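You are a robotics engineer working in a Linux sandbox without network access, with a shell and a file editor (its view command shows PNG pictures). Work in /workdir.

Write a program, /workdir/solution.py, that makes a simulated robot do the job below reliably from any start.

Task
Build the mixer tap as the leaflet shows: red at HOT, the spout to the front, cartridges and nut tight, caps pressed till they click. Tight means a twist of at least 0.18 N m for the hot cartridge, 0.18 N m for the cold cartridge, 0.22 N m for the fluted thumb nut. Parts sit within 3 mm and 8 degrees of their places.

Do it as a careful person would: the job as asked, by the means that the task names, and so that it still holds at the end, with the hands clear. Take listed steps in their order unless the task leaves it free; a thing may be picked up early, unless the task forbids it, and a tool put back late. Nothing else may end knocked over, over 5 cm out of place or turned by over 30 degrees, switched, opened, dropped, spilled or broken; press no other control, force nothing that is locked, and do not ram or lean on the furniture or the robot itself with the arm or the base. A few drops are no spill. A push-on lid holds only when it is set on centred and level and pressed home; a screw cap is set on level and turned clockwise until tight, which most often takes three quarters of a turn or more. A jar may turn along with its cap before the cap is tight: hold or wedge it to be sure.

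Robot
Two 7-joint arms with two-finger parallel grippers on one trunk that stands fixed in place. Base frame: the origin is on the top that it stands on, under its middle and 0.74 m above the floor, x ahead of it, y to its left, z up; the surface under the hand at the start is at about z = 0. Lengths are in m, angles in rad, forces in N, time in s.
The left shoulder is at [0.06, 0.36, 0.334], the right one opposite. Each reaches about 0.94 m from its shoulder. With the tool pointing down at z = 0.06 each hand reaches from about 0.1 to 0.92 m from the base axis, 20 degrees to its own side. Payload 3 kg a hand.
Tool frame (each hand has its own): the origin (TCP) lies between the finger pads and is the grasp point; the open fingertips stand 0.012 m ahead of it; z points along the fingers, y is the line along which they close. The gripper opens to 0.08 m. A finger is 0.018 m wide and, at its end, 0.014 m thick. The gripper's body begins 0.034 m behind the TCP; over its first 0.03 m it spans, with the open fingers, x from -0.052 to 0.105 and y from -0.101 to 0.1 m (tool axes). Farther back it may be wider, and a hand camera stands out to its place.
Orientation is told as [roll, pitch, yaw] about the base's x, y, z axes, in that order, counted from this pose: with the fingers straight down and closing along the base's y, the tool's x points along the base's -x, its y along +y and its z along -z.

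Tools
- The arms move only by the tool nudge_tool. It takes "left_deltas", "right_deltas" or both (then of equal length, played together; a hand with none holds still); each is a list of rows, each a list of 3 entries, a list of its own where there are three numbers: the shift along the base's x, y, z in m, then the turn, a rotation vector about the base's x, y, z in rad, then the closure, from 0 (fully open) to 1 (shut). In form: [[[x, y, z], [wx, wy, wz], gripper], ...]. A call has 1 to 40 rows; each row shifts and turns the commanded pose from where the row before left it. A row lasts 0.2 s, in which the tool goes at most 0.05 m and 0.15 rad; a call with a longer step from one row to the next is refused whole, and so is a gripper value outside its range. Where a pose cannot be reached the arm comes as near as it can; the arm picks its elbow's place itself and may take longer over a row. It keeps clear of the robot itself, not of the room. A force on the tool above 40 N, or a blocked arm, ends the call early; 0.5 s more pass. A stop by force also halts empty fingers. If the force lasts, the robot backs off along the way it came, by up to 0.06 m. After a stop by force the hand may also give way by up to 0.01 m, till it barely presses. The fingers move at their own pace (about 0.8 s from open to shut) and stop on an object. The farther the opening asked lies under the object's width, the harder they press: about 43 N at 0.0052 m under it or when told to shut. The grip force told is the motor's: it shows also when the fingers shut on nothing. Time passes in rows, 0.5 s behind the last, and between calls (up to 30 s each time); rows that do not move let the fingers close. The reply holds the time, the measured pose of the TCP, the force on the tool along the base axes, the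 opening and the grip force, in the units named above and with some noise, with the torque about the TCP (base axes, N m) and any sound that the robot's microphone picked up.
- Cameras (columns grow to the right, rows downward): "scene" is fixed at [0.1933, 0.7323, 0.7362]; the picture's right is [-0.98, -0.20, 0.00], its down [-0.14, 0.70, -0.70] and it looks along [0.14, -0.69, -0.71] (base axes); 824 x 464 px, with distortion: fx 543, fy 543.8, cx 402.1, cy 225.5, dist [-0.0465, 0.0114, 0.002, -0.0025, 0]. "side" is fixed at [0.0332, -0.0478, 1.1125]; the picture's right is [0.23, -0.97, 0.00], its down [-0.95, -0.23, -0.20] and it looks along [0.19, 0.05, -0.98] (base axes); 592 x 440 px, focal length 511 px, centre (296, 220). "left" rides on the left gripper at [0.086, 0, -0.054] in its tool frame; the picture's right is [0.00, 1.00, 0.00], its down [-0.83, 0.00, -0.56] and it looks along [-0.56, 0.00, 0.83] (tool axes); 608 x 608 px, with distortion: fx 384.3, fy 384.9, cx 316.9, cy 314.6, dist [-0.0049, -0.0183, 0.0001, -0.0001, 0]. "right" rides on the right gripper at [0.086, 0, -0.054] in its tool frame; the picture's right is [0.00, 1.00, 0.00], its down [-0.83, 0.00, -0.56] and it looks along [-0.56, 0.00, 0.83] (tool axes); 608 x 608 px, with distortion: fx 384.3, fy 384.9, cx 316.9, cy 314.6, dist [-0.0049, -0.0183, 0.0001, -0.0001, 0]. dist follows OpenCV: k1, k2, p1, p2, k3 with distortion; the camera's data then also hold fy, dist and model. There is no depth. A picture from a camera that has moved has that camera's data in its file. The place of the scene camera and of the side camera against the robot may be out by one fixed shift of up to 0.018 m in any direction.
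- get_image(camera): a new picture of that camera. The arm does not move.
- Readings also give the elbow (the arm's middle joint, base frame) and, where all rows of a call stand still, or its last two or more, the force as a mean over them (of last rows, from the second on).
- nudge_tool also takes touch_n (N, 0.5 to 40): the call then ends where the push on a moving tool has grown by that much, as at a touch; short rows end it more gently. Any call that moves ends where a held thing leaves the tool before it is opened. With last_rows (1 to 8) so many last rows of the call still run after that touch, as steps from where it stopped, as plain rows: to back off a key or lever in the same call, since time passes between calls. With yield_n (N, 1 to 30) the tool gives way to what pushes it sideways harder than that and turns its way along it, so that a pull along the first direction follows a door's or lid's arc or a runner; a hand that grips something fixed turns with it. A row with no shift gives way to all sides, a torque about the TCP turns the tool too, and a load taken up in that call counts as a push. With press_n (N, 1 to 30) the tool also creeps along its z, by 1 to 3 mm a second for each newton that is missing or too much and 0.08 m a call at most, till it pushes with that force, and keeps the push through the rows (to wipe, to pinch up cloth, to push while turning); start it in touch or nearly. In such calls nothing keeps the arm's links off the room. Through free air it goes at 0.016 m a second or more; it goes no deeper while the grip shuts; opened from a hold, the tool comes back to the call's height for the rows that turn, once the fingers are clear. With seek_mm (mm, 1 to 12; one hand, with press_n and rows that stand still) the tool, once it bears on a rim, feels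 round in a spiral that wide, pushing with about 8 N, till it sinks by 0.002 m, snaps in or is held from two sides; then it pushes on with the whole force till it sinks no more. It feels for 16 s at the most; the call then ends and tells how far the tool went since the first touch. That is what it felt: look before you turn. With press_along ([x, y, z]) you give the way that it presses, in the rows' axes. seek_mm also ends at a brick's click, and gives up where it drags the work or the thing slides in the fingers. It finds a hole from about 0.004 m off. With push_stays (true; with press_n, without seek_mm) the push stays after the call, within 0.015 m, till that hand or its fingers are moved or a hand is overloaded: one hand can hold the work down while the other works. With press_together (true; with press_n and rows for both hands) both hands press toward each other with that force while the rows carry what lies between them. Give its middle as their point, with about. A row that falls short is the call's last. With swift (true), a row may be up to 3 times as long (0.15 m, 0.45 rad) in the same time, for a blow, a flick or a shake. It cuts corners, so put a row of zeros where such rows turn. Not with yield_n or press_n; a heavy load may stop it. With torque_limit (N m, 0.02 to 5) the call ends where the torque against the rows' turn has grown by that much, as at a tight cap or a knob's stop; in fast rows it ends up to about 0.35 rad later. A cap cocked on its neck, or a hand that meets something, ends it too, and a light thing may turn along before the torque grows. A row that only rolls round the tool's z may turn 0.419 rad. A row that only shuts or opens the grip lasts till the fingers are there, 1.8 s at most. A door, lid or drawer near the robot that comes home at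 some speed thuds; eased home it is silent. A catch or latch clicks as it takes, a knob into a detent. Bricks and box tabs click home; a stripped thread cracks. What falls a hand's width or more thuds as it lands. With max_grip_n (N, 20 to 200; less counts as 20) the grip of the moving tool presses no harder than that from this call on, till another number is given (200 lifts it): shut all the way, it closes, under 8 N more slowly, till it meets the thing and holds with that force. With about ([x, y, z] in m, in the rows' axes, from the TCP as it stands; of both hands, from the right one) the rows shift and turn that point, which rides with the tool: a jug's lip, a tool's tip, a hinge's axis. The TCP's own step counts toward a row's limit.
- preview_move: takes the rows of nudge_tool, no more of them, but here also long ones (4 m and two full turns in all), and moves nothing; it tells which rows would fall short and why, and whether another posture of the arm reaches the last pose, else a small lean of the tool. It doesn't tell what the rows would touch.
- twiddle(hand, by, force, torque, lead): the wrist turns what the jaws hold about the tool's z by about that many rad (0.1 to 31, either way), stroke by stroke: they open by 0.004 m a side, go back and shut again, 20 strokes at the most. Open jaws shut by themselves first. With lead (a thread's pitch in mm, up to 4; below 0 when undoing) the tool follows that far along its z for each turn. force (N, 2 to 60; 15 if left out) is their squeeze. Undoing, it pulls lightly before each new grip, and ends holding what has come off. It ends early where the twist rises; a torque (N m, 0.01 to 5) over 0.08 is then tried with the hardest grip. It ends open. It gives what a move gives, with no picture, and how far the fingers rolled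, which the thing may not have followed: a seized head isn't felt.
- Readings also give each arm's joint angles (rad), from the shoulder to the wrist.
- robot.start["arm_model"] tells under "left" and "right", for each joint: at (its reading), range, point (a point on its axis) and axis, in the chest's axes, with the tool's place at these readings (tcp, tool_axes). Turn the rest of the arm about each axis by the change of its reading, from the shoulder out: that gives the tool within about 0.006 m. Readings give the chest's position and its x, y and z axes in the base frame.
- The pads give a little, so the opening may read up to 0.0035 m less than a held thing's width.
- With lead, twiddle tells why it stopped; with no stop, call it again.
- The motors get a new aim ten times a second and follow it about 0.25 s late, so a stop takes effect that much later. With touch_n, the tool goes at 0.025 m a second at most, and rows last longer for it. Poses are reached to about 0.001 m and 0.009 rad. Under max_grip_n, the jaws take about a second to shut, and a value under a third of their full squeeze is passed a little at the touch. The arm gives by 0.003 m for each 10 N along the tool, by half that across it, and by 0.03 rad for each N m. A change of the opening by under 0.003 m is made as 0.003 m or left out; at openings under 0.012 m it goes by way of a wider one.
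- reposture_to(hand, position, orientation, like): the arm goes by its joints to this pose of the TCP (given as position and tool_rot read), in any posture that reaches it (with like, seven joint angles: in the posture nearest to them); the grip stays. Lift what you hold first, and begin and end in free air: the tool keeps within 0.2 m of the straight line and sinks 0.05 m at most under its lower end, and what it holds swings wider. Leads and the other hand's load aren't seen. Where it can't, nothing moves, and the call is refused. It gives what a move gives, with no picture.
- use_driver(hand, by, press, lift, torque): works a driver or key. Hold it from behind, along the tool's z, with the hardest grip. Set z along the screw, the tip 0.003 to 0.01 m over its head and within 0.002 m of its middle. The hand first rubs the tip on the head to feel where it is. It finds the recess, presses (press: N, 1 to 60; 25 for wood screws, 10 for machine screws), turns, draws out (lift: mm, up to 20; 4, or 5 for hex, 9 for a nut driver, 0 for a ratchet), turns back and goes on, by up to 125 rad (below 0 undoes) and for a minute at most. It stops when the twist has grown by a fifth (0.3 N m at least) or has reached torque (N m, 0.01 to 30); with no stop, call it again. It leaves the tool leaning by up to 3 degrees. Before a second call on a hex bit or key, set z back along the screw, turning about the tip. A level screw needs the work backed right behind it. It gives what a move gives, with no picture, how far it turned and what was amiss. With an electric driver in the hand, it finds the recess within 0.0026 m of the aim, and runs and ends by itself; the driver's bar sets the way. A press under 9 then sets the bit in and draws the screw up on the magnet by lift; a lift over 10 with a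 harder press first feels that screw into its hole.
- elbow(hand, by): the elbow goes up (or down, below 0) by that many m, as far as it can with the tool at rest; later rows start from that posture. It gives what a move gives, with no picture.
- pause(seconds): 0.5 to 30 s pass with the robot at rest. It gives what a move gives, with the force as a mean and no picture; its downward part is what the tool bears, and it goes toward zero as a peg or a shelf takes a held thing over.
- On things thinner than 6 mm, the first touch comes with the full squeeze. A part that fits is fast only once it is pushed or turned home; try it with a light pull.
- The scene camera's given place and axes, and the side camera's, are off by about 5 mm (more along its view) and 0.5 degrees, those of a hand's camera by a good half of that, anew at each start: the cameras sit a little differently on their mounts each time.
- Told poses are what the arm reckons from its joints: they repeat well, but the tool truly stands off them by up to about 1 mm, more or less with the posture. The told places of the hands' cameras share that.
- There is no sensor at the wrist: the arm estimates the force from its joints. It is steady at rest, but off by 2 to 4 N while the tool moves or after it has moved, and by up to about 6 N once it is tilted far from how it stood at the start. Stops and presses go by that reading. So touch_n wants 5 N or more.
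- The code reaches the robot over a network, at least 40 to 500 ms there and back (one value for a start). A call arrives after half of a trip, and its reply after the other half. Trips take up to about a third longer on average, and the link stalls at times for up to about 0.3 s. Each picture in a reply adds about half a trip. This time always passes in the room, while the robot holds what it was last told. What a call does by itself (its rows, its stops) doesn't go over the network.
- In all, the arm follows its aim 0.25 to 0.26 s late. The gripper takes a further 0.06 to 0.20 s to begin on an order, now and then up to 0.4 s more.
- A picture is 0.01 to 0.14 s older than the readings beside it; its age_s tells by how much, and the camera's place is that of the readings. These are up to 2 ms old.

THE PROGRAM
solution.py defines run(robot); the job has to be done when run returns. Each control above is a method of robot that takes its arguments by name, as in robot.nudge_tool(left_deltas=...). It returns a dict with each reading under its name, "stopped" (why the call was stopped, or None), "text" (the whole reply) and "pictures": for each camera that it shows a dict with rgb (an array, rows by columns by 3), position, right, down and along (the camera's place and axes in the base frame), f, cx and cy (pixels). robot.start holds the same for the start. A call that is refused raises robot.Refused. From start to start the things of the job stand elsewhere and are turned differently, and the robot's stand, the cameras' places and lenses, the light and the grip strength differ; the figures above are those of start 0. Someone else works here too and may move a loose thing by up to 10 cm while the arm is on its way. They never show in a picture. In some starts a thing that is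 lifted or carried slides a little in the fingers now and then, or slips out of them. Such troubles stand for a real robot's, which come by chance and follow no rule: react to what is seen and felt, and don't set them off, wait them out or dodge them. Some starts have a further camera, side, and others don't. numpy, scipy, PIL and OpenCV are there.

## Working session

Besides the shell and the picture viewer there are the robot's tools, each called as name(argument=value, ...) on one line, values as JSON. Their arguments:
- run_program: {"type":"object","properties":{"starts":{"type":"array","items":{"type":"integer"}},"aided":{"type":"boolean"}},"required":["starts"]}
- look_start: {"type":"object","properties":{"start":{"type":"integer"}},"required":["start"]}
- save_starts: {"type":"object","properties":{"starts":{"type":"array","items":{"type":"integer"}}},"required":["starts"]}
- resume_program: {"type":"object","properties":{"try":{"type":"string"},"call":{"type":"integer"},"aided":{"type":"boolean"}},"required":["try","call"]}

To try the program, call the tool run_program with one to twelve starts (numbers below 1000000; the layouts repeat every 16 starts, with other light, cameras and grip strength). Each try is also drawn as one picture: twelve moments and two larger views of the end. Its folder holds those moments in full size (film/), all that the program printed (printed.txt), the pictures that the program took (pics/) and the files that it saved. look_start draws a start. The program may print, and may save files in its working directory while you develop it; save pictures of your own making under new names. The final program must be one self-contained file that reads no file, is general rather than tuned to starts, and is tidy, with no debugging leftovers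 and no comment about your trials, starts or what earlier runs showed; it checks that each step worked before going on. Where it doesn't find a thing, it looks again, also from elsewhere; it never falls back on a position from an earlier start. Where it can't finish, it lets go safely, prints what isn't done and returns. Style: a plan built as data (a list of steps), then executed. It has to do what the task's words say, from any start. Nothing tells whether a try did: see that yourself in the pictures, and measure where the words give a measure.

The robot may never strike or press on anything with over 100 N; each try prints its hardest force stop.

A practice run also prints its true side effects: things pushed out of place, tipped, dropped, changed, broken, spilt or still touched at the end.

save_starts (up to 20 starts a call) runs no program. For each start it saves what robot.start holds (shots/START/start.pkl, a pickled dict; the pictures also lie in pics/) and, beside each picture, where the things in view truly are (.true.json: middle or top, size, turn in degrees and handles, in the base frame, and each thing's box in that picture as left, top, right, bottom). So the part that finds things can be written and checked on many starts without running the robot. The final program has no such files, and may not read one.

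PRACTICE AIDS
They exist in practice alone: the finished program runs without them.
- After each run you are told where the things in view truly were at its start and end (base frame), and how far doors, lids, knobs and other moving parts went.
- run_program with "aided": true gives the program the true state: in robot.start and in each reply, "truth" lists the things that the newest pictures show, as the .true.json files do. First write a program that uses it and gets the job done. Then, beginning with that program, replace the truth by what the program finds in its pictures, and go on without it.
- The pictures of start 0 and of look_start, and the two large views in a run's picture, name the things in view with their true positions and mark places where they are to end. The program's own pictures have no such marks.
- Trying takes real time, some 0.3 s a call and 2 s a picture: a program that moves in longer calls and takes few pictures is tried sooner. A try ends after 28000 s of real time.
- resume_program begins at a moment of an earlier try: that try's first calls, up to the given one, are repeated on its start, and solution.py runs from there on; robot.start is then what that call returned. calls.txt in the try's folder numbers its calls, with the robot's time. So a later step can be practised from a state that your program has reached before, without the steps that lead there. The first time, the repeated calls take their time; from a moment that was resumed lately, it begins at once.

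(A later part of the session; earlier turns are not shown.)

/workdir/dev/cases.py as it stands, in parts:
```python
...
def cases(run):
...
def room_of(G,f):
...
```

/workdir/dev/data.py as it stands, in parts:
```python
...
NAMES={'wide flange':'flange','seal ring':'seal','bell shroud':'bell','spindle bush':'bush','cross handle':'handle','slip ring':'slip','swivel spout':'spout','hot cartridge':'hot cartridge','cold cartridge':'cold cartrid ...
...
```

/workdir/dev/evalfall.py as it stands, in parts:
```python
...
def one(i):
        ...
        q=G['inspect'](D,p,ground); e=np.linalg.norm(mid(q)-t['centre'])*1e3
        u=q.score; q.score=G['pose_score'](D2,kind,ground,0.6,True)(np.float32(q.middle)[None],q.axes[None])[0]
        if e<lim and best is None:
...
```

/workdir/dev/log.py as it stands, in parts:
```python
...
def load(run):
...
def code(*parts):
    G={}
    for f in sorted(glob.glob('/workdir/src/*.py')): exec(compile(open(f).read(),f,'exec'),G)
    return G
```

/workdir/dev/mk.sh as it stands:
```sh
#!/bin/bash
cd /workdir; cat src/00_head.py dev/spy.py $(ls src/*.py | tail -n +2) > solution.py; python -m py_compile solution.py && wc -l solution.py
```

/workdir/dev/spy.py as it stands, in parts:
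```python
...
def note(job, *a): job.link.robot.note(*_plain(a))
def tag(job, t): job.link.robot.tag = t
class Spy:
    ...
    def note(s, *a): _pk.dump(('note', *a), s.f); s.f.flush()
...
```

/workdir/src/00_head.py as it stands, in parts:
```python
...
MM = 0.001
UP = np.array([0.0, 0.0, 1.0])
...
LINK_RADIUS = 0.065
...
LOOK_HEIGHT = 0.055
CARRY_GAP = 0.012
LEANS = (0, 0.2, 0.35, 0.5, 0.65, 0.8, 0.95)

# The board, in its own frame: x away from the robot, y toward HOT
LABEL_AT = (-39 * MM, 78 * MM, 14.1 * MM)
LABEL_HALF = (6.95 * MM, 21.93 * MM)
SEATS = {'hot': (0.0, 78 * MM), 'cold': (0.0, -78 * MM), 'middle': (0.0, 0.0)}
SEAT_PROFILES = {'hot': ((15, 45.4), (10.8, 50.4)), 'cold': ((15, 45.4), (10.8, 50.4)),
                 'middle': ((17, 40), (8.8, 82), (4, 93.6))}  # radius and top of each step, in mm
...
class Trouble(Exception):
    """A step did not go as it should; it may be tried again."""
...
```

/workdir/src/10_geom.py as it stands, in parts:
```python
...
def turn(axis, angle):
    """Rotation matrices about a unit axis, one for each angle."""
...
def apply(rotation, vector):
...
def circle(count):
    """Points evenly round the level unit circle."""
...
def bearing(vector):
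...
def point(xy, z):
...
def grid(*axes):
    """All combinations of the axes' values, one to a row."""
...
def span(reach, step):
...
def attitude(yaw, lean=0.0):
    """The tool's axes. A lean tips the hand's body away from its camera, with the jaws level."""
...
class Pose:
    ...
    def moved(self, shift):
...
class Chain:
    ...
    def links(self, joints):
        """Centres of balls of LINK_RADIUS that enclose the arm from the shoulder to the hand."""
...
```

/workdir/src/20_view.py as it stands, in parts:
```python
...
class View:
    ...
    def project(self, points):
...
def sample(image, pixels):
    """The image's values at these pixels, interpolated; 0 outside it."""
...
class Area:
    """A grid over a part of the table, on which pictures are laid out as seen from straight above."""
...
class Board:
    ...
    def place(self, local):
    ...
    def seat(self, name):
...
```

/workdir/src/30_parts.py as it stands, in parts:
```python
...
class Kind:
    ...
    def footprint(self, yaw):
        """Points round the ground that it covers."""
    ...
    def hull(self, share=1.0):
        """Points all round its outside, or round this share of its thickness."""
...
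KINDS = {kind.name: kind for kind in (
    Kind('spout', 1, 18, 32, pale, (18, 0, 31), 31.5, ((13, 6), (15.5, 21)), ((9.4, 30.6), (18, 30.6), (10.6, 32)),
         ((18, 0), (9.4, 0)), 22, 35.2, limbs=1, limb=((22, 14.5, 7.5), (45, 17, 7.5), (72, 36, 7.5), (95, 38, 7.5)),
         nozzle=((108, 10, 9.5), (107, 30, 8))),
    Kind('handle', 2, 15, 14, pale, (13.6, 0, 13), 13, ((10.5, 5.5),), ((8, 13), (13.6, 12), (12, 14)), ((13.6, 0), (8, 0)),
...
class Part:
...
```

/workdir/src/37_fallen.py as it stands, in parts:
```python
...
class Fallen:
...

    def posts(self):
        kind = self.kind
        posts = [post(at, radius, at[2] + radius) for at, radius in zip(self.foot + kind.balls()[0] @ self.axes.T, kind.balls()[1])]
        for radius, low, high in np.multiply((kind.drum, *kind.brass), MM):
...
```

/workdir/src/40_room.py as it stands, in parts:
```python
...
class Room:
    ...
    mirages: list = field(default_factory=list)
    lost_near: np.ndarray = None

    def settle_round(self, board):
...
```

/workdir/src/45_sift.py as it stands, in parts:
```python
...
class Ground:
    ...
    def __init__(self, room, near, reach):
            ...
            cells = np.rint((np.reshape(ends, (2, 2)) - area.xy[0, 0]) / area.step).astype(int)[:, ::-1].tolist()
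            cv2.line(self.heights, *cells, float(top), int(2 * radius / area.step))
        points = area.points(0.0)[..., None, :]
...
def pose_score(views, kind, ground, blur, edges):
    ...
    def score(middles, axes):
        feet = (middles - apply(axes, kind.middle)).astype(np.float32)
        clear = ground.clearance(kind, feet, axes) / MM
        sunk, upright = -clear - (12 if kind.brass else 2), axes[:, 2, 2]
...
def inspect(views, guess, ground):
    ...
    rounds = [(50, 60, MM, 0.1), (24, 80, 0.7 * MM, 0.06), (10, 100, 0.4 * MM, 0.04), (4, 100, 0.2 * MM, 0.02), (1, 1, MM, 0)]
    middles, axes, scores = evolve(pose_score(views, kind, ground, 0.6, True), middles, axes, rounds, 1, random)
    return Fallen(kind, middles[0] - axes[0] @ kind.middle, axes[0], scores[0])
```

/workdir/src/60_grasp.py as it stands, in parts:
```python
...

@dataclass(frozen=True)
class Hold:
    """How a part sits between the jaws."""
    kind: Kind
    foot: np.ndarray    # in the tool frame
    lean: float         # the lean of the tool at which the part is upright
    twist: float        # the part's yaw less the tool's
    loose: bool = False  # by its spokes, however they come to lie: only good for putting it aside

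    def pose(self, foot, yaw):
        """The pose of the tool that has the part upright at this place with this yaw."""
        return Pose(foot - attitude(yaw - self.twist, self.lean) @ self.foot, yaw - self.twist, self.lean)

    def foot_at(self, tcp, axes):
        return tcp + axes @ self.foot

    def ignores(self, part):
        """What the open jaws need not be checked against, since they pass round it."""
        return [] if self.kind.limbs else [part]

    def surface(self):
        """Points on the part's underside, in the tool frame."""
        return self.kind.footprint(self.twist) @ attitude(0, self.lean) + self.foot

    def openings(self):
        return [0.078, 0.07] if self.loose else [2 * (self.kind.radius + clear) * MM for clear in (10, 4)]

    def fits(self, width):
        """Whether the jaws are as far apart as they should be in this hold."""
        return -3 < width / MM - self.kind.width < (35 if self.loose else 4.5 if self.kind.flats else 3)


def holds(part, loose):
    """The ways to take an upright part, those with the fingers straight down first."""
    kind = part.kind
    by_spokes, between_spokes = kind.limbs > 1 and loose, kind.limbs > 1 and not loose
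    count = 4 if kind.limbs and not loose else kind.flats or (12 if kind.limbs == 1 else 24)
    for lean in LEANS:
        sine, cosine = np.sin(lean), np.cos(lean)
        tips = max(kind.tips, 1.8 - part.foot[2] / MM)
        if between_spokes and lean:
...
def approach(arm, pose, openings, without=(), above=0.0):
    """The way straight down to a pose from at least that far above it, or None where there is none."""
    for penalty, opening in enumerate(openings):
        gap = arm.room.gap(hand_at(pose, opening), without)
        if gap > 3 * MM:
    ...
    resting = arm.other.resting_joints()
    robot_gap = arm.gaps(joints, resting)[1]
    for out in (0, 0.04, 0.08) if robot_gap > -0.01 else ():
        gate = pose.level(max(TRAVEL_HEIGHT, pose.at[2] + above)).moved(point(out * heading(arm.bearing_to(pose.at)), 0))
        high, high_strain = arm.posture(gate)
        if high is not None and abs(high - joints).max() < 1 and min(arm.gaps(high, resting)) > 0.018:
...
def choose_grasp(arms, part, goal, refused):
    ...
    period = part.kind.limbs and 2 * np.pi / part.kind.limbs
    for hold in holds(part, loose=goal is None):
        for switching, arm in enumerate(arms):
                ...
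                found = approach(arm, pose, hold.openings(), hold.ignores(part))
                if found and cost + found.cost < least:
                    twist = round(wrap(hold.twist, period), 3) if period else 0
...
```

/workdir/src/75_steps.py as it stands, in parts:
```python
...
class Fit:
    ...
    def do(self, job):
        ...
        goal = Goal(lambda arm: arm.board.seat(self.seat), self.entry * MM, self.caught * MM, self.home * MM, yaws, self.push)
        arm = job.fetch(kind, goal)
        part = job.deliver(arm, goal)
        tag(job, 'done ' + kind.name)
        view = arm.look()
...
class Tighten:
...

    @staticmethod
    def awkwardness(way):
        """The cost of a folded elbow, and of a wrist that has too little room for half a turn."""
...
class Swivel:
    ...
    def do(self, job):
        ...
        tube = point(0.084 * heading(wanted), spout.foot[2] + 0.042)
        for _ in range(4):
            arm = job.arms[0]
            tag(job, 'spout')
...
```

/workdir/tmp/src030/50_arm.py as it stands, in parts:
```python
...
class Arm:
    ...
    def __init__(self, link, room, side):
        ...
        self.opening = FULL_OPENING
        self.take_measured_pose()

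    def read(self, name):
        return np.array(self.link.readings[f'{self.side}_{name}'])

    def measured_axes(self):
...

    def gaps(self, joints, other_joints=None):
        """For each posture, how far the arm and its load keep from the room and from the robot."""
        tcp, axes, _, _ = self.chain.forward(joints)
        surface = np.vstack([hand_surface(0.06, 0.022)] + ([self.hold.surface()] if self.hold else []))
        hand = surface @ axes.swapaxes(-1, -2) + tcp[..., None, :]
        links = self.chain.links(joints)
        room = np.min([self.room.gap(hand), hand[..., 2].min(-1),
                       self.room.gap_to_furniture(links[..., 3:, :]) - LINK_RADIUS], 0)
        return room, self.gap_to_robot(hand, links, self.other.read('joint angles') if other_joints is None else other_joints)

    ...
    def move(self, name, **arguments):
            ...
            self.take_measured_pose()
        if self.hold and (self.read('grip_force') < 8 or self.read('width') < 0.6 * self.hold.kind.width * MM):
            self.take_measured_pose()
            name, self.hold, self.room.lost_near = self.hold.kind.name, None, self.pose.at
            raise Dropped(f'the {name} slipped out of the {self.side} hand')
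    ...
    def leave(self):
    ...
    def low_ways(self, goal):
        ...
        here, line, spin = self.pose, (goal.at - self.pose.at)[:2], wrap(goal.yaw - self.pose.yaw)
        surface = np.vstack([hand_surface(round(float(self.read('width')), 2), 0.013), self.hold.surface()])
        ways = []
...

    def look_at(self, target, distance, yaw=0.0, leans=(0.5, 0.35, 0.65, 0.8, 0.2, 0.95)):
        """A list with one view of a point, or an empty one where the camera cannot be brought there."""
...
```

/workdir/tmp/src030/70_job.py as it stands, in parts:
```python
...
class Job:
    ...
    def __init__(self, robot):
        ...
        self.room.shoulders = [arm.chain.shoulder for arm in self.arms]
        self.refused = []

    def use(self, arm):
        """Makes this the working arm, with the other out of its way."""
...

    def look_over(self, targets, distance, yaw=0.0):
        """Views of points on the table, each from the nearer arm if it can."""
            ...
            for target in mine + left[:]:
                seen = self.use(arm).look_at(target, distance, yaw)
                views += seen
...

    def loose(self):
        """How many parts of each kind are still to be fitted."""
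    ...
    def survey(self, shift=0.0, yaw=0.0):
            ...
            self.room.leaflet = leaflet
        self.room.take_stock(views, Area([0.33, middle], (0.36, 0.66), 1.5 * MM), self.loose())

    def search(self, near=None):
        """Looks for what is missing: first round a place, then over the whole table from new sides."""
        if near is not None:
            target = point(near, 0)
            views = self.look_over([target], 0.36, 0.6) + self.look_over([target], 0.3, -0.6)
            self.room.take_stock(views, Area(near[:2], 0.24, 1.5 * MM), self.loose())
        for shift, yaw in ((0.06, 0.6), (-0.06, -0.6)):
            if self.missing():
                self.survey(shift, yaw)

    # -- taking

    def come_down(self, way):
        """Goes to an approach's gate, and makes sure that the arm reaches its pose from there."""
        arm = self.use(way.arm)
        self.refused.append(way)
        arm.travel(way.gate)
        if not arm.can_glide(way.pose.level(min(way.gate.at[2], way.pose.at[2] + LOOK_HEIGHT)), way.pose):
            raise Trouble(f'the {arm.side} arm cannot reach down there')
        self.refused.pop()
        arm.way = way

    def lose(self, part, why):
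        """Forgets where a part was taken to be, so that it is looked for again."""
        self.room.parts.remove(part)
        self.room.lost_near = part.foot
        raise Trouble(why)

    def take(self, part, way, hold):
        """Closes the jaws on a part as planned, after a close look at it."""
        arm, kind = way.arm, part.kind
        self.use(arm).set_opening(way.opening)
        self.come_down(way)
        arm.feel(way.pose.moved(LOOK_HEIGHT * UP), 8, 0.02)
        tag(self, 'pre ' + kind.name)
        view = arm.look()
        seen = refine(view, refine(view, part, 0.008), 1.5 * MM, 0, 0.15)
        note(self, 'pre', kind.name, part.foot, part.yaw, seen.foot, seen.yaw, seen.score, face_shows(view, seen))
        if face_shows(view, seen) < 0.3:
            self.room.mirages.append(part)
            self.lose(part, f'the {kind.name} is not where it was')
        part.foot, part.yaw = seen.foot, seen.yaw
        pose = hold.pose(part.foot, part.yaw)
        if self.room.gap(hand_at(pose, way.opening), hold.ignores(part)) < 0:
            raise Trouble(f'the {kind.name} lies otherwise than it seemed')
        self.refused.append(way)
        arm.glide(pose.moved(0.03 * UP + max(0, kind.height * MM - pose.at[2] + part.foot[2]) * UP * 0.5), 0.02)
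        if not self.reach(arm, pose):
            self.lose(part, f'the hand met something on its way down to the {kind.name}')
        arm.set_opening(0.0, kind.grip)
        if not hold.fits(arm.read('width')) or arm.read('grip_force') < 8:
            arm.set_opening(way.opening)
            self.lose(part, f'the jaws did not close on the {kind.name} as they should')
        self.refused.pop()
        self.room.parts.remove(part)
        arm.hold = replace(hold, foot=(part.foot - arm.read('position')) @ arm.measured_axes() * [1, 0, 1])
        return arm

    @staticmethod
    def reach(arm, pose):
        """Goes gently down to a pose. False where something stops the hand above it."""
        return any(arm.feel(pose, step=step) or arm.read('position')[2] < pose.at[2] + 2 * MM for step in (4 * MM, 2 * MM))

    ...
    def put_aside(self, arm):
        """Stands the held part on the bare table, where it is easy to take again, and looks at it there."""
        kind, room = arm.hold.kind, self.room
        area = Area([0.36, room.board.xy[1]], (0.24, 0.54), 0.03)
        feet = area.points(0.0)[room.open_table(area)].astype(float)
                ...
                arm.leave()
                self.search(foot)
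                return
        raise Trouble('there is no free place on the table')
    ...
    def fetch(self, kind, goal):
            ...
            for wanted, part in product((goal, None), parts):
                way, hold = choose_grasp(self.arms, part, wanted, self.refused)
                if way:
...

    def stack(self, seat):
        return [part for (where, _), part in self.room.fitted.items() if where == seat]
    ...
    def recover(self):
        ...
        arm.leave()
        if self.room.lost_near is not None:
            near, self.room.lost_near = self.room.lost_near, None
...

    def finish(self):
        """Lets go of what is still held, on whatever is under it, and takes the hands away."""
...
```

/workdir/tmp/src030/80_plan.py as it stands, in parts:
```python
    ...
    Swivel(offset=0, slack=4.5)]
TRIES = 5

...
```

View /workdir/tmp/a.png

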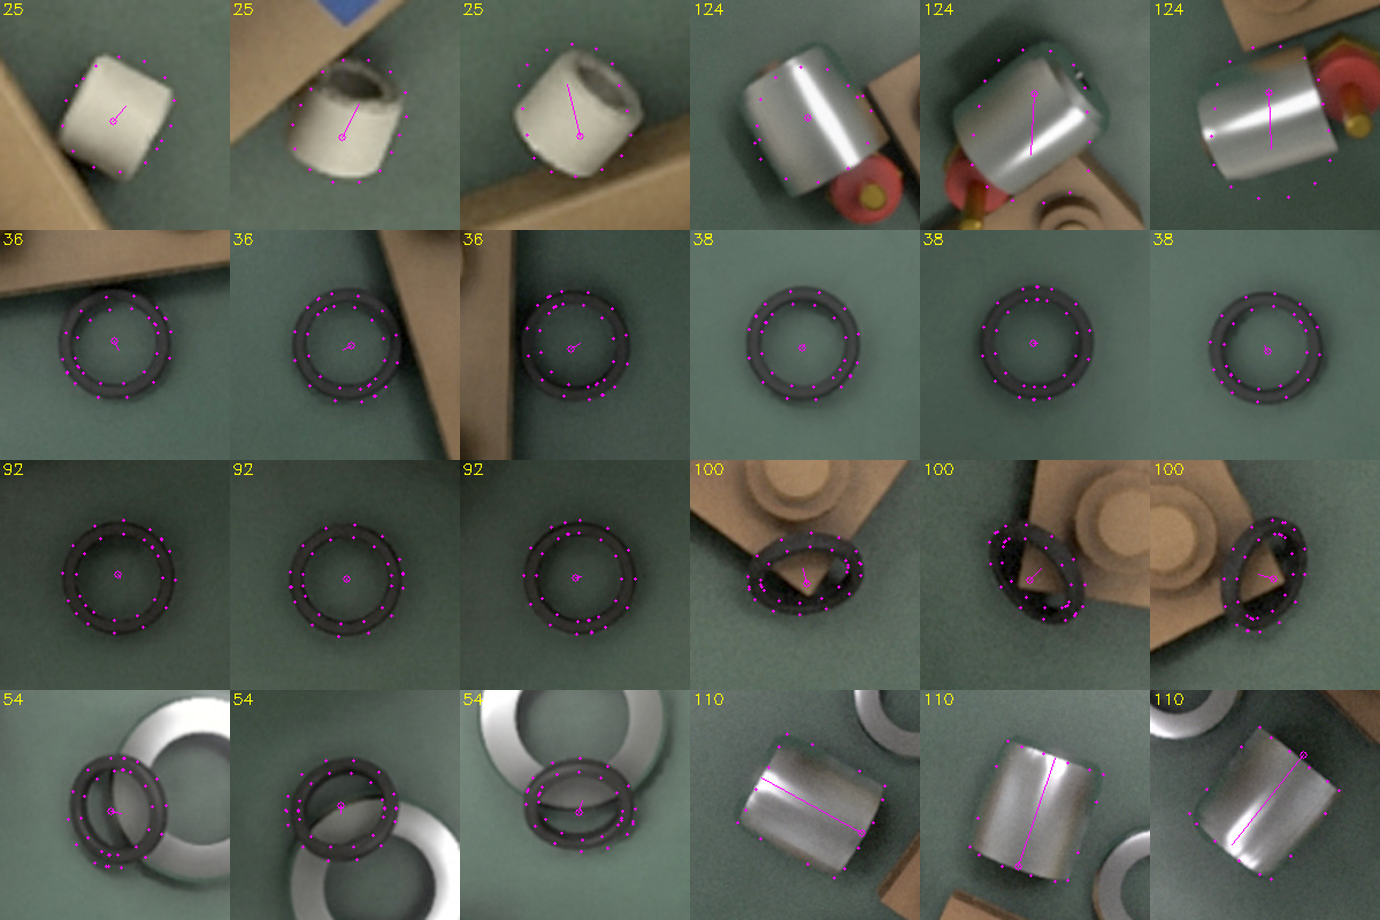

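```bash
cd /workdir && python - <<'E'
def edit(p,*pairs):
    s=open('/workdir/src/'+p).read()
    for a,b in pairs:
        if isinstance(a,tuple):
            i=s.index(a[0]); j=s.index(a[1],i) if a[1] else len(s); s=s[:i]+b+s[j:]
        else:
            assert s.count(a)==1,(p,a,s.count(a)); s=s.replace(a,b)
    open('/workdir/src/'+p,'w').write(s)
open('/workdir/dev/ed.py','w').write('''def edit(p,*pairs):
    s=open('/workdir/src/'+p).read()
    for a,b in pairs:
        if isinstance(a,tuple):
            i=s.index(a[0]); j=s.index(a[1],i) if a[1] else len(s); s=s[:i]+b+s[j:]
        else:
            assert s.count(a)==1,(p,a,s.count(a)); s=s.replace(a,b)
    open('/workdir/src/'+p,'w').write(s)
''')
edit('45_sift.py',
("float(top), int(2 * radius / area.step))","float(top), int(2 * (radius - 2.5 * MM) / area.step))"),
(("    middles, axes, scores = evolve(pose_score(views, kind, ground, 0.6, True), middles, axes, rounds",None),
'''    score = pose_score(views, kind, ground, 0.6, True)
    (middle,), (axes,), (best,) = evolve(score, middles, axes, rounds, 1, random)
    if axes[2, 2] < 0 and not kind.under:
        axes = axes @ turn([1, 0, 0], np.pi)
    if axes[2, 2] > 0.85:
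        yaw = bearing(axes[:, 0])
        shift, level = search(lambda offsets: score(middle + offsets[:, :3], turn(UP, yaw + offsets[:, 3])),
                              [2 * MM, 2 * MM, 4 * MM, 0.05 * bool(kind.limbs)], [MM, MM, MM, 0.05])
        if level > best - 0.04:
            middle, axes = middle + shift[:3], turn(UP, yaw + shift[3])
    return Fallen(kind, middle - axes @ kind.middle, axes)


'''),
("""        feet = (middles - apply(axes, kind.middle)).astype(np.float32)
        clear""","""        feet, axes = (middles - apply(axes, kind.middle)).astype(np.float32), axes.astype(np.float32)
        clear"""))
edit('37_fallen.py',
('''    def posts(self):
        kind = self.kind
''','''    def settled(self):
        """The same as an ordinary part, if it does stand on the table."""
        stands = self.tilt < 0.01 and self.foot[2] < 3 * MM
        return Part(self.kind, point(self.foot, 0), bearing(self.axes[:, 0])) if stands else self

    def posts(self):
        kind = self.kind
'''))
edit('40_room.py',
("    lost_near: np.ndarray = None\n","    doubtful: list = field(default_factory=list)\n    lost_near: np.ndarray = None\n    fell_near: np.ndarray = None\n"))
edit('50_arm.py',
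("self.read('width') < 0.6 * self.hold.kind.width * MM):","self.read('width') < self.hold.narrowest()):"),
("name, self.hold, self.room.lost_near = self.hold.kind.name, None, self.pose.at","name, self.hold, self.room.fell_near = self.hold.kind.name, None, self.pose.at"),
("""        room = np.min([self.room.gap(hand), hand[..., 2].min(-1),
""","""        room = np.min([self.room.gap(hand), hand[..., 2].min(-1),
                       gap_to_posts(links[..., -6:, :], self.room.posts()) - LINK_RADIUS + 0.01,
"""),
("""                        self.take_measured_pose()
                        raise Trouble(f'the {self.side} arm was stopped on its way')
                self.pose""","""                        self.take_measured_pose()
                        if 'left the tool' in reply['text']:  # it only gave in the grip, and is still held
                            return self.carry(*goals)
                        raise Trouble(f'the {self.side} arm was stopped on its way')
                self.pose"""),
("    def look_at(self, target, distance, yaw=0.0, leans=(0.5, 0.35, 0.65, 0.8, 0.2, 0.95)):","    def look_at(self, target, distance, yaw=0.0, leans=STRAIGHT_DOWN):"))
edit('00_head.py',
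("LEANS = (0, 0.2, 0.35, 0.5, 0.65, 0.8, 0.95)\n","""LEANS = (0, 0.2, 0.35, 0.5, 0.65, 0.8, 0.95)
STEEP_LEANS = (-0.55, -0.45, -0.35, -0.2, *LEANS, 1.05, 1.15)
STRAIGHT_DOWN = (0.5, 0.35, 0.65, 0.8, 0.2, 0.95)  # leans of the hand for looking, the best first
SLANTING = (0.05, 0.2, 0.35, 0.5)
"""))
edit('60_grasp.py',
(("@dataclass(frozen=True)\nclass Hold:","@dataclass(frozen=True)\nclass Approach"),'''@dataclass(frozen=True)
class Hold:
    """How a part sits between the jaws."""
    kind: Kind
    foot: np.ndarray    # in the tool frame
    lean: float         # the lean of the tool at which the part is upright, or as nearly so as it can be set down
    twist: float        # the part's yaw less the tool's
    across: float       # its size between the jaws
    surface: np.ndarray  # points on it, in the tool frame
    loose: bool = False  # only good for putting it aside

    def pose(self, foot, yaw):
        """The pose of the tool that has the part upright at this place with this yaw."""
        return Pose(foot - attitude(yaw - self.twist, self.lean) @ self.foot, yaw - self.twist, self.lean)

    def foot_at(self, tcp, axes):
        return tcp + axes @ self.foot

    def openings(self):
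        return [min(0.078, self.across + 2 * clear * MM) for clear in (10, 4)]

    def narrowest(self):
        return 0.6 * min(self.across, self.kind.width * MM)

    def fits(self, width):
        """Whether the jaws are as far apart as they should be in this hold."""
        if self.loose:
            return self.narrowest() < width < self.across + 4 * MM
        return -3 < width / MM - self.kind.width < (4.5 if self.kind.flats else 3)


def upright_holds(part, loose):
    """The ways to take an upright part, each as a cost, a pose and a hold; those with the fingers straight down first."""
    kind = part.kind
    by_spokes, between_spokes = kind.limbs > 1 and loose, kind.limbs > 1 and not loose
    count = 4 if kind.limbs and not loose else kind.flats or (12 if kind.limbs == 1 else 24)
    across = 62 * MM if by_spokes else 2 * kind.radius * MM
    for lean in LEANS:
        sine, cosine = np.sin(lean), np.cos(lean)
        tips = max(kind.tips, 1.8 - part.foot[2] / MM)
        if between_spokes and lean:
            if lean < 0.5:
                continue  # the fingertips would wedge on a spoke; leaned farther, their corners fit between two
            tips = 5.5
        foot = -MM * np.array([max(0, 12 * sine - 9 * cosine), 0, tips + 12 * cosine + 9 * sine]) @ attitude(0, lean)
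        for twist in (np.arange(count) + 0.5 * (kind.limbs and not by_spokes)) * 2 * np.pi / count:
            hold = Hold(kind, foot, lean, twist, across, kind.footprint(twist) @ attitude(0, lean) + foot, by_spokes)
            yield 2.5 * lean, hold.pose(part.foot, part.yaw), hold


def contact_points(part, jaws):
    """The points at which jaws that close along this line meet a part, and its size between them."""
    kind = part.kind
    points = np.vstack([MM * (radius * circle(48) + z * UP) for radius, low, high in (kind.drum, *kind.brass)
                        for z in np.linspace(low, high, 8)]) @ part.axes.T + part.foot
    along = points @ jaws
    touching = (along > along.max() - 0.5 * MM) | (along < along.min() + 0.5 * MM)
    return points[touching], 62 * MM if kind.limbs > 1 else np.ptp(along)


def set_down(part, pose, across):
    """The hold in which a fallen part, taken at this pose, comes nearest to upright on the table; and the tilt it keeps."""
    surface = (part.foot + part.kind.hull() @ part.axes.T - pose.at) @ pose.axes
    axes = pose.axes.T @ part.axes
    hand = hand_surface(0.06, 0.022)
    best = None
    for lean in (pose.lean, *np.arange(STEEP_LEANS[0], STEEP_LEANS[-1] + 0.01, 0.05)):
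        turned = attitude(0, lean)
        lowest = (surface @ turned[2]).min()
        tilt = np.arccos(np.clip(turned[2] @ axes[:, 2], -1, 1))
        if best is None or (tilt < best[1] - 0.04 and (hand @ turned[2]).min() > lowest - 2 * MM):
            foot = point(turned @ pose.axes.T @ (part.middle - pose.at), lowest) @ turned
            best = Hold(part.kind, foot, lean, bearing(turned @ axes[:, 0]), across, surface, True), tilt
    return best


def fallen_holds(part, room):
    """The ways to take a fallen part: across its axis, so that leaning the hand stands it up, or else by its ends."""
    count = 12 if part.tilt < 0.2 else 2 if abs(part.tilt - np.pi / 2) > 0.4 or part.kind.brass else 4
    aim = part.middle + 3 * MM * part.axes[:, 2]
    found = []
    for yaw, lean in grid(bearing(part.axes[:, 2]) + np.arange(count) * 2 * np.pi / count, STEEP_LEANS):
        axes = attitude(yaw, lean)
        contacts, across = contact_points(part, axes[:, 1])
        places = part.middle + grid(span(0.024, 1.5 * MM), [0], span(0.024, 1.5 * MM)) @ axes.T
        x, _, z = np.moveaxis((contacts - places[:, None]) @ axes, -1, 0)
        covered = np.mean((abs(x) < 8 * MM) & (abs(z - MM) < 10 * MM), 1)
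        costs = 2 * (1 - covered / covered.max()) + 20 * norm(places - aim, axis=1)
        costs, places = (values[covered > 0.25 * covered.max()] for values in (costs, places))
        hands = hand_surface(round(min(0.078, across + 0.014), 3), 0.012) @ axes.T + places[:, None]
        gaps = np.minimum(room.gap(hands), hands[..., 2].min(1))
        costs += np.where(gaps > 1.5 * MM, np.clip(1 - gaps / (4 * MM), 0, 1), np.inf)
        if costs.min() < np.inf:
            pose = Pose(places[costs.argmin()], yaw, lean)
            hold, tilt = set_down(part, pose, across)
            found.append((costs.min() + abs(lean) + 0.5 * abs(hold.lean) + 6 * max(0, tilt - 0.05), pose, hold))
    return sorted(found, key=lambda entry: entry[0])


def passed_round(part):
    """What the open jaws need not be checked against, since they pass round it."""
    return [] if part.kind.limbs or isinstance(part, Fallen) else [part]


'''),
("""    for penalty, opening in enumerate(openings):
        gap""","""    if hand_at(pose, openings[0])[:, 2].min() < 0.8 * MM:
        return None
    for penalty, opening in enumerate(openings):
        gap"""),
("    robot_gap = arm.gaps(joints, resting)[1]\n","""    robot_gap = arm.gaps(joints, resting)[1]
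    if arm.gap_of_wrist(joints) < 0:
        return None
"""),
(("    for hold in holds(part, loose=goal is None):","                if found and cost + found.cost"),
'''    holds = fallen_holds(part, arms[0].room) if isinstance(part, Fallen) else upright_holds(part, loose=goal is None)
    for own_cost, pose, hold in holds:
        for switching, arm in enumerate(arms):
            cost = own_cost + 0.4 * switching
            if cost < least and not like_any(arm, pose, refused):
                found = approach(arm, pose, hold.openings(), passed_round(part))
'''))
edit('50_arm.py',
("""hand[..., 2].min(-1),
                       gap_to_posts(links[..., -6:, :], self.room.posts()) - LINK_RADIUS + 0.01,
""","""hand[..., 2].min(-1), self.gap_of_wrist(joints),
"""),
("    def gaps(self, joints, other_joints=None):",'''    def gap_of_wrist(self, joints):
        """For each posture, how far the wrist keeps above the table and from the things on it."""
        wrist = self.chain.links(joints)[..., -6:-1, :]
        return np.minimum(gap_to_posts(wrist, self.room.posts()), wrist[..., 2].min(-1)) - LINK_RADIUS

    def gaps(self, joints, other_joints=None):'''),
("[self.hold.surface()] if self.hold","[self.hold.surface] if self.hold"),
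("0.013), self.hold.surface()])","0.013), self.hold.surface])"))
edit('70_job.py',
("def look_over(self, targets, distance, yaw=0.0):","def look_over(self, targets, distance, yaw=0.0, leans=STRAIGHT_DOWN):"),
("seen = self.use(arm).look_at(target, distance, yaw)","seen = self.use(arm).look_at(target, distance, yaw, leans)"),
("    def loose(self):",'''    def look_round(self, target, distance, first):
        """Views of a point from three sides, the first at one of these leans."""
        sides = ((0, first), (1.8, SLANTING), (-1.8, SLANTING))
        return [view for yaw, leans in sides for view in self.look_over([target], distance, yaw, leans)]

    def loose(self):'''),
(("        self.room.take_stock(views, Area([0.33, middle]","    # -- taking"),
'''        self.room.take_stock(views, Area([0.33, middle], (0.36, 0.66), 1.5 * MM), self.loose())
        return views

    def sift(self, views, near, reach):
        """Looks in some views for the missing parts, however they may lie, and measures its finds from close by."""
        room = self.room
        for kind in self.missing():
            ground = Ground(room, near, reach)
            guesses = locate(room.discounted(views, kind, 0.5), kind, ground)
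            for guess in (guess for guess in guesses[:3] if guess.score > 0.7 * guesses[0].score > 0):
                close = self.look_round(guess.middle, 0.22, SLANTING)
                if len(close) > 1:
                    part = inspect(room.discounted(close, kind, 0.9), guess, ground)
                    part.score = pose_score(room.discounted(close, kind, 0.5), kind, ground, 0.6, True)(
                        part.middle[None], part.axes[None])[0]
                    note(self, 'sift', kind.name, guess.score, part.score, part.middle, np.degrees(part.tilt), part.foot, part.axes)
                    if part.score > 0.8:
                        room.parts.append(part.settled())
                        break
                    room.doubtful.append(part)

    def search_round(self, near, upright):
        """Looks for what is missing round a place, where it may be taken to stand upright or not."""
        target = point(near, 0)
        if upright:
            views = self.look_over([target], 0.36, 0.6) + self.look_over([target], 0.3, -0.6)
            self.room.take_stock(views, Area(near[:2], 0.24, 1.5 * MM), self.loose())
        if self.missing():
            self.sift(self.look_round(target, 0.34, STRAIGHT_DOWN), near, 0.22)

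    def search(self):
        """Looks for what is missing over the whole table, from new sides."""
        for shift, yaw in ((0.06, 0.6), (-0.06, -0.6)):
            if self.missing():
                self.sift(self.survey(shift, yaw), [0.33, self.room.board.xy[1]], (0.36, 0.66))

    def find(self, kind):
        """The loose parts of a kind. Where one is missing it is looked for, and at worst the best guess is taken."""
        room = self.room
        if kind in self.missing():
            room.mirages = [part for part in room.mirages if isinstance(part, Fallen)]
            self.search()
        guesses = [part for part in room.doubtful if part.kind is kind and part.score > 0.5]
        if kind in self.missing() and guesses:
            room.parts.append(max(guesses, key=lambda part: part.score))
        room.doubtful.clear()
        if not room.of_kind(kind):
            raise Trouble(f'no {kind.name} is to be seen')
        return room.of_kind(kind)

'''),
(("    def lose(self, part, why):","    @staticmethod\n    def reach"),
'''    def lose(self, part, why):
        """Forgets where a part was taken to be, so that it is looked for again."""
        self.room.parts.remove(part)
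        if isinstance(part, Fallen):
            self.room.fell_near = part.middle
        else:
            self.room.lost_near = part.foot
        raise Trouble(why)

    def look_closely(self, arm, part, hold):
        """Measures an upright part from just over it, and returns the pose at which to take it."""
        tag(self, 'pre ' + part.kind.name)
        view = arm.look()
        seen = refine(view, refine(view, part, 0.008), 1.5 * MM, 0, 0.15)
        note(self, 'pre', part.kind.name, part.foot, part.yaw, seen.foot, seen.yaw, seen.score, face_shows(view, seen))
        if face_shows(view, seen) < 0.3:
            self.room.mirages.append(part)
            self.lose(part, f'the {part.kind.name} is not where it was')
        part.foot, part.yaw = seen.foot, seen.yaw
        pose = hold.pose(part.foot, part.yaw)
        if self.room.gap(hand_at(pose, arm.opening), passed_round(part)) < 0:
            raise Trouble(f'the {part.kind.name} lies otherwise than it seemed')
        return pose

    def take(self, part, way, hold):
        """Closes the jaws on a part as planned."""
        arm, kind, upright = way.arm, part.kind, isinstance(part, Part)
        self.use(arm).set_opening(way.opening)
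        self.come_down(way)
        arm.feel(way.pose.moved(LOOK_HEIGHT * UP), 8, 0.02)
        pose = self.look_closely(arm, part, hold) if upright else way.pose
        self.refused.append(way)
        arm.glide(pose.moved(0.03 * UP + max(0, kind.height * MM - pose.at[2] + part.foot[2]) * UP * 0.5), 0.02)
        if not self.reach(arm, pose):
            self.lose(part, f'the hand met something on its way down to the {kind.name}')
        arm.set_opening(0.0, kind.grip)
        if not hold.fits(arm.read('width')) or arm.read('grip_force') < 8:
            self.room.mirages += [] if upright or arm.read('width') > hold.narrowest() else [part]
            arm.set_opening(way.opening)
            self.lose(part, f'the jaws did not close on the {kind.name} as they should')
        self.refused.pop()
        self.room.parts.remove(part)
        foot = (part.foot - arm.read('position')) @ arm.measured_axes() * [1, 0, 1]
        arm.hold = replace(hold, foot=foot) if upright else hold
        return arm

'''),
("""        kind, room = arm.hold.kind, self.room
        area""","""        kind, loose, room = arm.hold.kind, arm.hold.loose, self.room
        area"""),
("                self.search(foot)\n","                self.search_round(foot, upright=not loose)\n"),
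(("        for _ in range(4):\n            if not self.room.of_kind(kind):","                way, hold = choose_grasp(self.arms, part, wanted"),
'''        for _ in range(6):
            parts = sorted(self.find(kind), key=lambda part: norm(part.foot[:2] - goal.spot(self.arms[0])))
            fallen = [(None, part) for part in parts if isinstance(part, Fallen)]
            for wanted, part in chain(fallen, product((goal, None), (part for part in parts if isinstance(part, Part)))):
'''),
("    def stack(self, seat):",'''    def feel_for(self, kind, seat, goal):
        """A part that has slipped over a seat and is felt to have fallen onto it as it should, or None."""
        room, xy = self.room, self.room.board.seat(seat)
        near, self.last_fall = self.last_fall, None
        there = [part for part in room.of_kind(kind) if isinstance(part, Fallen) and norm(part.foot[:2] - xy) < 5 * MM]
        if near is None or norm(near[:2] - xy) > 0.04 or not (there or kind in self.missing()):
            return None
        room.parts = [part for part in room.parts if part not in there]
        top = (kind.face if kind.flats else kind.height) * MM
        inside = max([radius + 2.5 for radius, end in SEAT_PROFILES[seat] if end * MM > goal.home + top - 2 * MM] + [6.5])
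        way = self.stand_over(lambda arm: goal.foot(arm, goal.home + top + 12 * MM),
                              room.board.yaw + np.arange(8) * np.pi / 4, 2 * inside * MM, self.stack(seat))
        arm = way.arm
        arm.feel(way.pose.level(goal.entry + top + 0.025), 8, 0.02)
        nothing = arm.feel(way.pose.moved(-3 * MM * UP), 9, 2 * MM)
        height = arm.read('position')[2] - 12 * MM - top
        note(self, 'felt', kind.name, nothing, height)
        arm.glide(arm.pose.level(max(arm.pose.at[2] + 0.04, goal.entry + 0.03)), 0.02)
        if not nothing and height < goal.caught + MM:
            return Part(kind, goal.foot(arm, goal.home), goal.yaws[0])
        arm.leave()
        room.parts += there or ([] if nothing else [Part(kind, goal.foot(arm, height), goal.yaws[0])])
        return None

    def stack(self, seat):'''),
("        self.refused = []\n","        self.refused = []\n        self.last_fall = None\n"),
(("        if self.room.lost_near is not None:","    def finish"),
'''        fell, lost = self.room.fell_near, self.room.lost_near
        self.room.fell_near = self.room.lost_near = None
        if fell is not None:
            self.last_fall = fell
            self.search_round(fell, upright=False)
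        if lost is not None:
            self.search_round(lost, upright=True)

'''))
edit('75_steps.py',
("""        arm = job.fetch(kind, goal)
        part = job.deliver(arm, goal)
""","""        part = job.feel_for(kind, self.seat, goal) or job.deliver(job.fetch(kind, goal), goal)
        arm = job.arms[0]
"""))
edit('80_plan.py',("TRIES = 5","TRIES = 8"))
E
grep -n "replace(hold, twist\|hold.openings\|\.ignores\|surface()" src/*.py; dev/mk.sh; python - <<'E'
import re
p='/workdir/dev/evalfall.py'; s=open(p).read()
s=s.replace("u=q.score;","u=0;")
open(p,'w').write(s)
E
export OMP_NUM_THREADS=1 OPENBLAS_NUM_THREADS=1; time python dev/evalfall.py 26,68,73,110,124,25,40,18,19,2,69,70,81,98,36,54,65,77,92,100,38,43,119,91; cat dev/fake.py tmp/t11.py
```

```text
src/60_grasp.py:165:        best = cheapest((approach(arm, pose, hold.openings()[1:], above=goal.entry + 0.025 - z)
src/60_grasp.py:182:        found = delivery(arm, replace(hold, twist=twist), goal, refused)
src/60_grasp.py:192:                found = approach(arm, pose, hold.openings(), passed_round(part))
src/70_job.py:364:                    opening, arm.hold = arm.hold.openings()[1], None
2284 solution.py
 26  3 bell           z -8 t 90 | [0.81>0.00/0.83 e 0.7 dt -2] 0.50>0.00/0.55 0.49>0.00/0.27
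 68  7 bell           z 27 t 26 | 0.57>0.00/0.60 0.54>0.00/0.35 0.50>0.00/0.54 MISS
 73  7 bell           z -8 t 90 | [0.69>0.00/0.86 e 2.4 dt  4] 0.51>0.00/0.48 0.42>0.00/0.43
110 10 bell           z -7 t 90 | [0.66>0.00/0.91 e 1.8 dt  0] 0.60>0.00/0.62
124 14 bell           z -5 t 90 | [0.61>0.00/0.61 e 4.1 dt 82 BAD] 0.43>0.00/0.59
 25  3 bush           z -3 t 90 | [0.94>0.00/0.88 e 0.6 dt-90 BAD] 0.63>0.00/0.53 0.62>0.00/0.60
 40  4 bush           z 21 t 90 | [0.72>0.00/0.74 e 1.0 dt -2] 0.65>0.00/0.61 0.58>0.00/0.55
 18  3 hot cartridge  z-12 t111 | [0.77>0.00/0.88 e 2.8 dt  3] 0.40>0.00/0.40
 91  8 hot cartridge  z 16 t  0 | [1.03>0.00/1.03 e 2.2 dt  0] 0.43>0.00/0.43 0.40>0.00/0.40
 19  3 flange         z -2 t 16 | [1.09>0.00/1.14 e 0.9 dt  3] 0.41>0.00/0.37 0.39>0.00/0.34
  2  1 handle         z-11 t 26 | [1.06>0.00/1.07 e 0.3 dt  3] 0.40>0.00/0.44
 69  7 handle         z 14 t  0 | [0.98>0.00/1.01 e 0.7 dt  0] 0.57>0.00/0.51 0.56>0.00/0.56
 70  7 slip ring      z -3 t 29 | [0.85>0.00/0.86 e 0.7 dt  2] 0.78>0.00/0.73 0.54>0.00/0.54
 81  8 slip ring      z 12 t158 | [1.20>0.00/1.20 e 0.6 dt  2] 0.74>0.00/0.61 0.71>0.00/0.74
 98 10 slip ring      z 16 t  0 | [1.38>0.00/1.38 e 1.2 dt  0] 0.53>0.00/0.54 0.52>0.00/0.55
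 36  4 seal           z  0 t  0 | [0.90>0.00/0.89 e 1.9 dt 15 BAD] 0.72>0.00/0.66 0.66>0.00/0.68
 54  6 seal           z -4 t 34 | [0.73>0.00/0.71 e 1.9 dt  1] 0.67>0.00/0.66 0.65>0.00/0.67
 65  7 seal           z 14 t 17 | [1.02>0.00/1.02 e 2.4 dt  2] 0.73>0.00/0.70 0.64>0.00/0.63
 77  8 seal           z 21 t  8 | [1.19>0.00/1.19 e 0.6 dt  3] 0.54>0.00/0.56 0.47>0.00/0.47
 92  8 seal           z  0 t  0 | [0.89>0.00/0.89 e 4.5 dt 14 BAD] 0.66>0.00/0.69 0.55>0.00/0.55
100 10 seal           z -5 t 52 | 0.69>0.00/0.66 [0.65>0.00/0.81 e 2.6 dt -4] 0.58>0.00/0.57
 38  4 seal           z  0 t  0 | [1.03>0.00/0.96 e 0.6 dt 14 BAD] 0.68>0.00/0.75 0.59>0.00/0.61
 43  4 spout          z -1 t 13 | [0.97>0.00/0.97 e 8.2 dt -1]
119 14 spout          z -3 t 79 | [0.58>0.00/0.76 e 8.1 dt -0]
import sys,pickle,numpy as np,runpy
from scipy.spatial.transform import Rotation as Rot
class Fake:
    class Refused(Exception): pass
    def __init__(s,n): s.start=pickle.load(open(f'/workdir/shots/{n}/start.pkl','rb')); s.s=dict(s.start); s.s.pop('pictures')
    def reposture_to(s,hand,position,orientation,like):
        s.s=dict(s.s); s.s[hand+'_position']=position; s.s[hand+'_tool_rot']=orientation; s.s[hand+'_joint angles']=like
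        if VERB: print('   rp',hand,np.round(position,3),np.round(orientation,2),np.round(like,2))
        return s.s
    def get_image(s,camera): return {'pictures':{camera:s.start['pictures'][camera]}}
VERB=len(sys.argv)>2
if __name__=='__main__':
    import os; os.chdir('/workdir/tmp')
    G={}; exec(open('/workdir/solution.py').read(),G)
    for n in map(int,sys.argv[1].split(',')):
        f=Fake(n); my=(f.start['left_position'][1]+f.start['right_position'][1])/2
        G['spot_board']=lambda v,t:G['Board'](np.array([.37,my]),0.0)
        G['fit_mount_and_board']=lambda vs,b:(np.zeros(6),b)
        G['run'](f)
import sys; sys.path.insert(0,'/workdir/dev')
from plantest import *
def setup2(run,n=8):
    V,T,B=survey(run,G,('tile',)); V=V[:n]; f=F(); f.start=load(run)[0][1]
    job=Job(f); job.room.settle_round(B); job.room.leaflet=find_leaflet(V,B)
    for a in job.arms: a.board=B
    job.room.take_stock(V,Area([.33,B.xy[1]],(.36,.66),1.5*MM),job.loose()); return job
def built(job,names):
    for st in PLAN:
        if isinstance(st,Fit) and st.part in names:
            k=KINDS[st.part]; job.room.fitted[st.seat,st.home]=Part(k,point(job.room.board.seat(st.seat),st.home*MM),0)
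            job.room.parts=[p for p in job.room.parts if p.kind is not k]
if __name__=='__main__':
  job=setup2('029_start0'); built(job,['flange','seal','hot cartridge','cold cartridge','bell','bush']); print(job.room.leaflet)
  p=[p for p in job.room.of_kind(KINDS['handle']) if p.foot[0]>.4][0]; print(p.foot,p.yaw)
  for h in holds(p):
    pose=h.pose(p.foot,p.yaw); pts=hand_surface(0.038,6*MM)@pose.axes.T+pose.at
    print(h.lean,round(wrap(pose.yaw),2),'posts',round(float(gap_to_posts(pts,job.room.posts()))*1e3,1),'furn',round(float(job.room.gap_to_furniture(pts))*1e3,1),[round(a.posture(pose)[1],1) for a in job.arms])
  job=setup2('029_start5'); built(job,['flange','seal','hot cartridge','cold cartridge','bell']); room=job.room; kind=KINDS['spout']
  foot=np.array([.3,-.25,0]); print([room.gap(foot + kind.footprint(yaw)) for yaw in (0,1,2)])
  arm=job.arms[[a.side for a in job.arms].index('right')]
  h=list(holds(room.of_kind(kind)[0]))[9]; print(delivery(arm,h,Goal(lambda _:foot[:2],.008,.012,0,np.arange(12)*np.pi/6)))
real	2m5.523s
user	3m56.218s
sys	0m4.827s
```

```bash
cd /workdir && cat > tmp/t27.py <<'E'
import sys; sys.path.insert(0,'/workdir/dev')
from cases import *
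G=code(); C=pickle.load(open('/workdir/tmp/cases.pkl','rb')); globals().update({k:v for k,v in G.items() if k not in('views',)})
R=pickle.load(open('/workdir/tmp/evalfall.pkl','rb'))
for i in (25,124):
    f=C[i]; kind=KINDS[f['kind']]; room=room_of(G,f); ground=Ground(room,f['foot'],0.22); V=room.discounted(views(G,f,'close'),kind,0.9)
    yaws=np.arange(0,6.28,0.05); axes=(turn(UP,yaws)@turn([0,1,0],np.pi/2)).astype(np.float32); mid=np.tile(np.float32(f['truth']['centre']),(len(yaws),1))
    feet=(mid-apply(axes,kind.middle)).astype(np.float32); blur=np.clip(min(kind.drum[0],kind.height)/4,1.8,5)*MM
    c1,c,r,cl=colour_fit(V,kind,feet,axes,blur),colour_fit(V,kind,feet,axes,blur*.6),rim_fit(V,kind,feet,axes),ground.clearance(kind,feet,axes)
    k=(0.5*c+r).argmax(); print(i,f['truth']['centre'],'true',yaws[k],c1[k],c[k],r[k],cl[k]*1e3, 'best colour',c1.max())
    ft,ax,_=R[i][1]; ft,ax=np.float32(ft)[None],np.float32(ax)[None]; print('  got',colour_fit(V,kind,ft,ax,blur),colour_fit(V,kind,ft,ax,blur*.6),rim_fit(V,kind,ft,ax),ground.clearance(kind,ft,ax)*1e3)
    print([(np.round(t.p,3),t.kind and t.kind.name) for t in room.parts if hasattr(t,'p') and norm(np.array(t.p[0][:2])-mid[0,:2])<0.1])
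E
python tmp/t27.py
```

```text
25 [0.31, 0.026, 0.008] true 5.300000000000001 0.753684 0.78786063 0.6366316841224524 -8.8125 best colour 0.7885499
  got [0.791] [0.744] [0.51] [-1.995]
[]
124 [0.308, 0.1, 0.02] true 4.800000000000001 0.5679319 0.42041388 0.3757983734900094 0.0 best colour 0.5939505
  got [0.781] [0.742] [0.311] [-1.147]
[(array([[0.302, 0.132, 0.302, 0.132, 0.014, 0.057]]), 'hot cartridge')]
```

```bash
cd /workdir && python - <<'E'
import json,glob
t=json.load(open(sorted(glob.glob('shots/3/pics/*scene*.true.json'))[0])); print(str(t)[:300])
import sys; sys.path.insert(0,'/workdir/dev')
from data import *
G=code(); globals().update(G)
import cv2
out=[]
for run in ('031_start3','031_start8'):
    V,T,B=survey(run,G,('cal','tile')); print({t['name']:t['size'] for t in T if t['name'] not in NAMES})
    a=Area([0,0],(0.07,0.15),0.25e-3); P=a.points(0.014).astype(float); W=B.place(P)
    for v in V[:1]+V[2:3]:
        im=sample(v.rgb,v.project(W)).copy()
        for x in (-55,-50,50,55): im[int((x+70)*4),::6]=(255,255,0)
        for y in (-136,-130,130,136): im[::6,int((y+150)*4)]=(255,255,0)
        out.append(im[:,:,::-1])
cv2.imwrite('tmp/a.png',np.vstack(out[:3]))
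E
```

```text
{'time_s': 0.0, 'things': [{'name': 'wide flange', 'centre': [0.185, 0.187, 0.005], 'size': [0.052, 0.052, 0.01], 'yaw': 76.0, 'tilt': 0, 'foot_top_z': [0.0, 0.01], 'box': [335, 174, 356, 189]}, {'name': 'seal ring', 'centre': [0.313, 0.402, 0.027], 'size': [0.03, 0.03, 0.005], 'yaw': -110.0, 'tilt'
{}
{}
```

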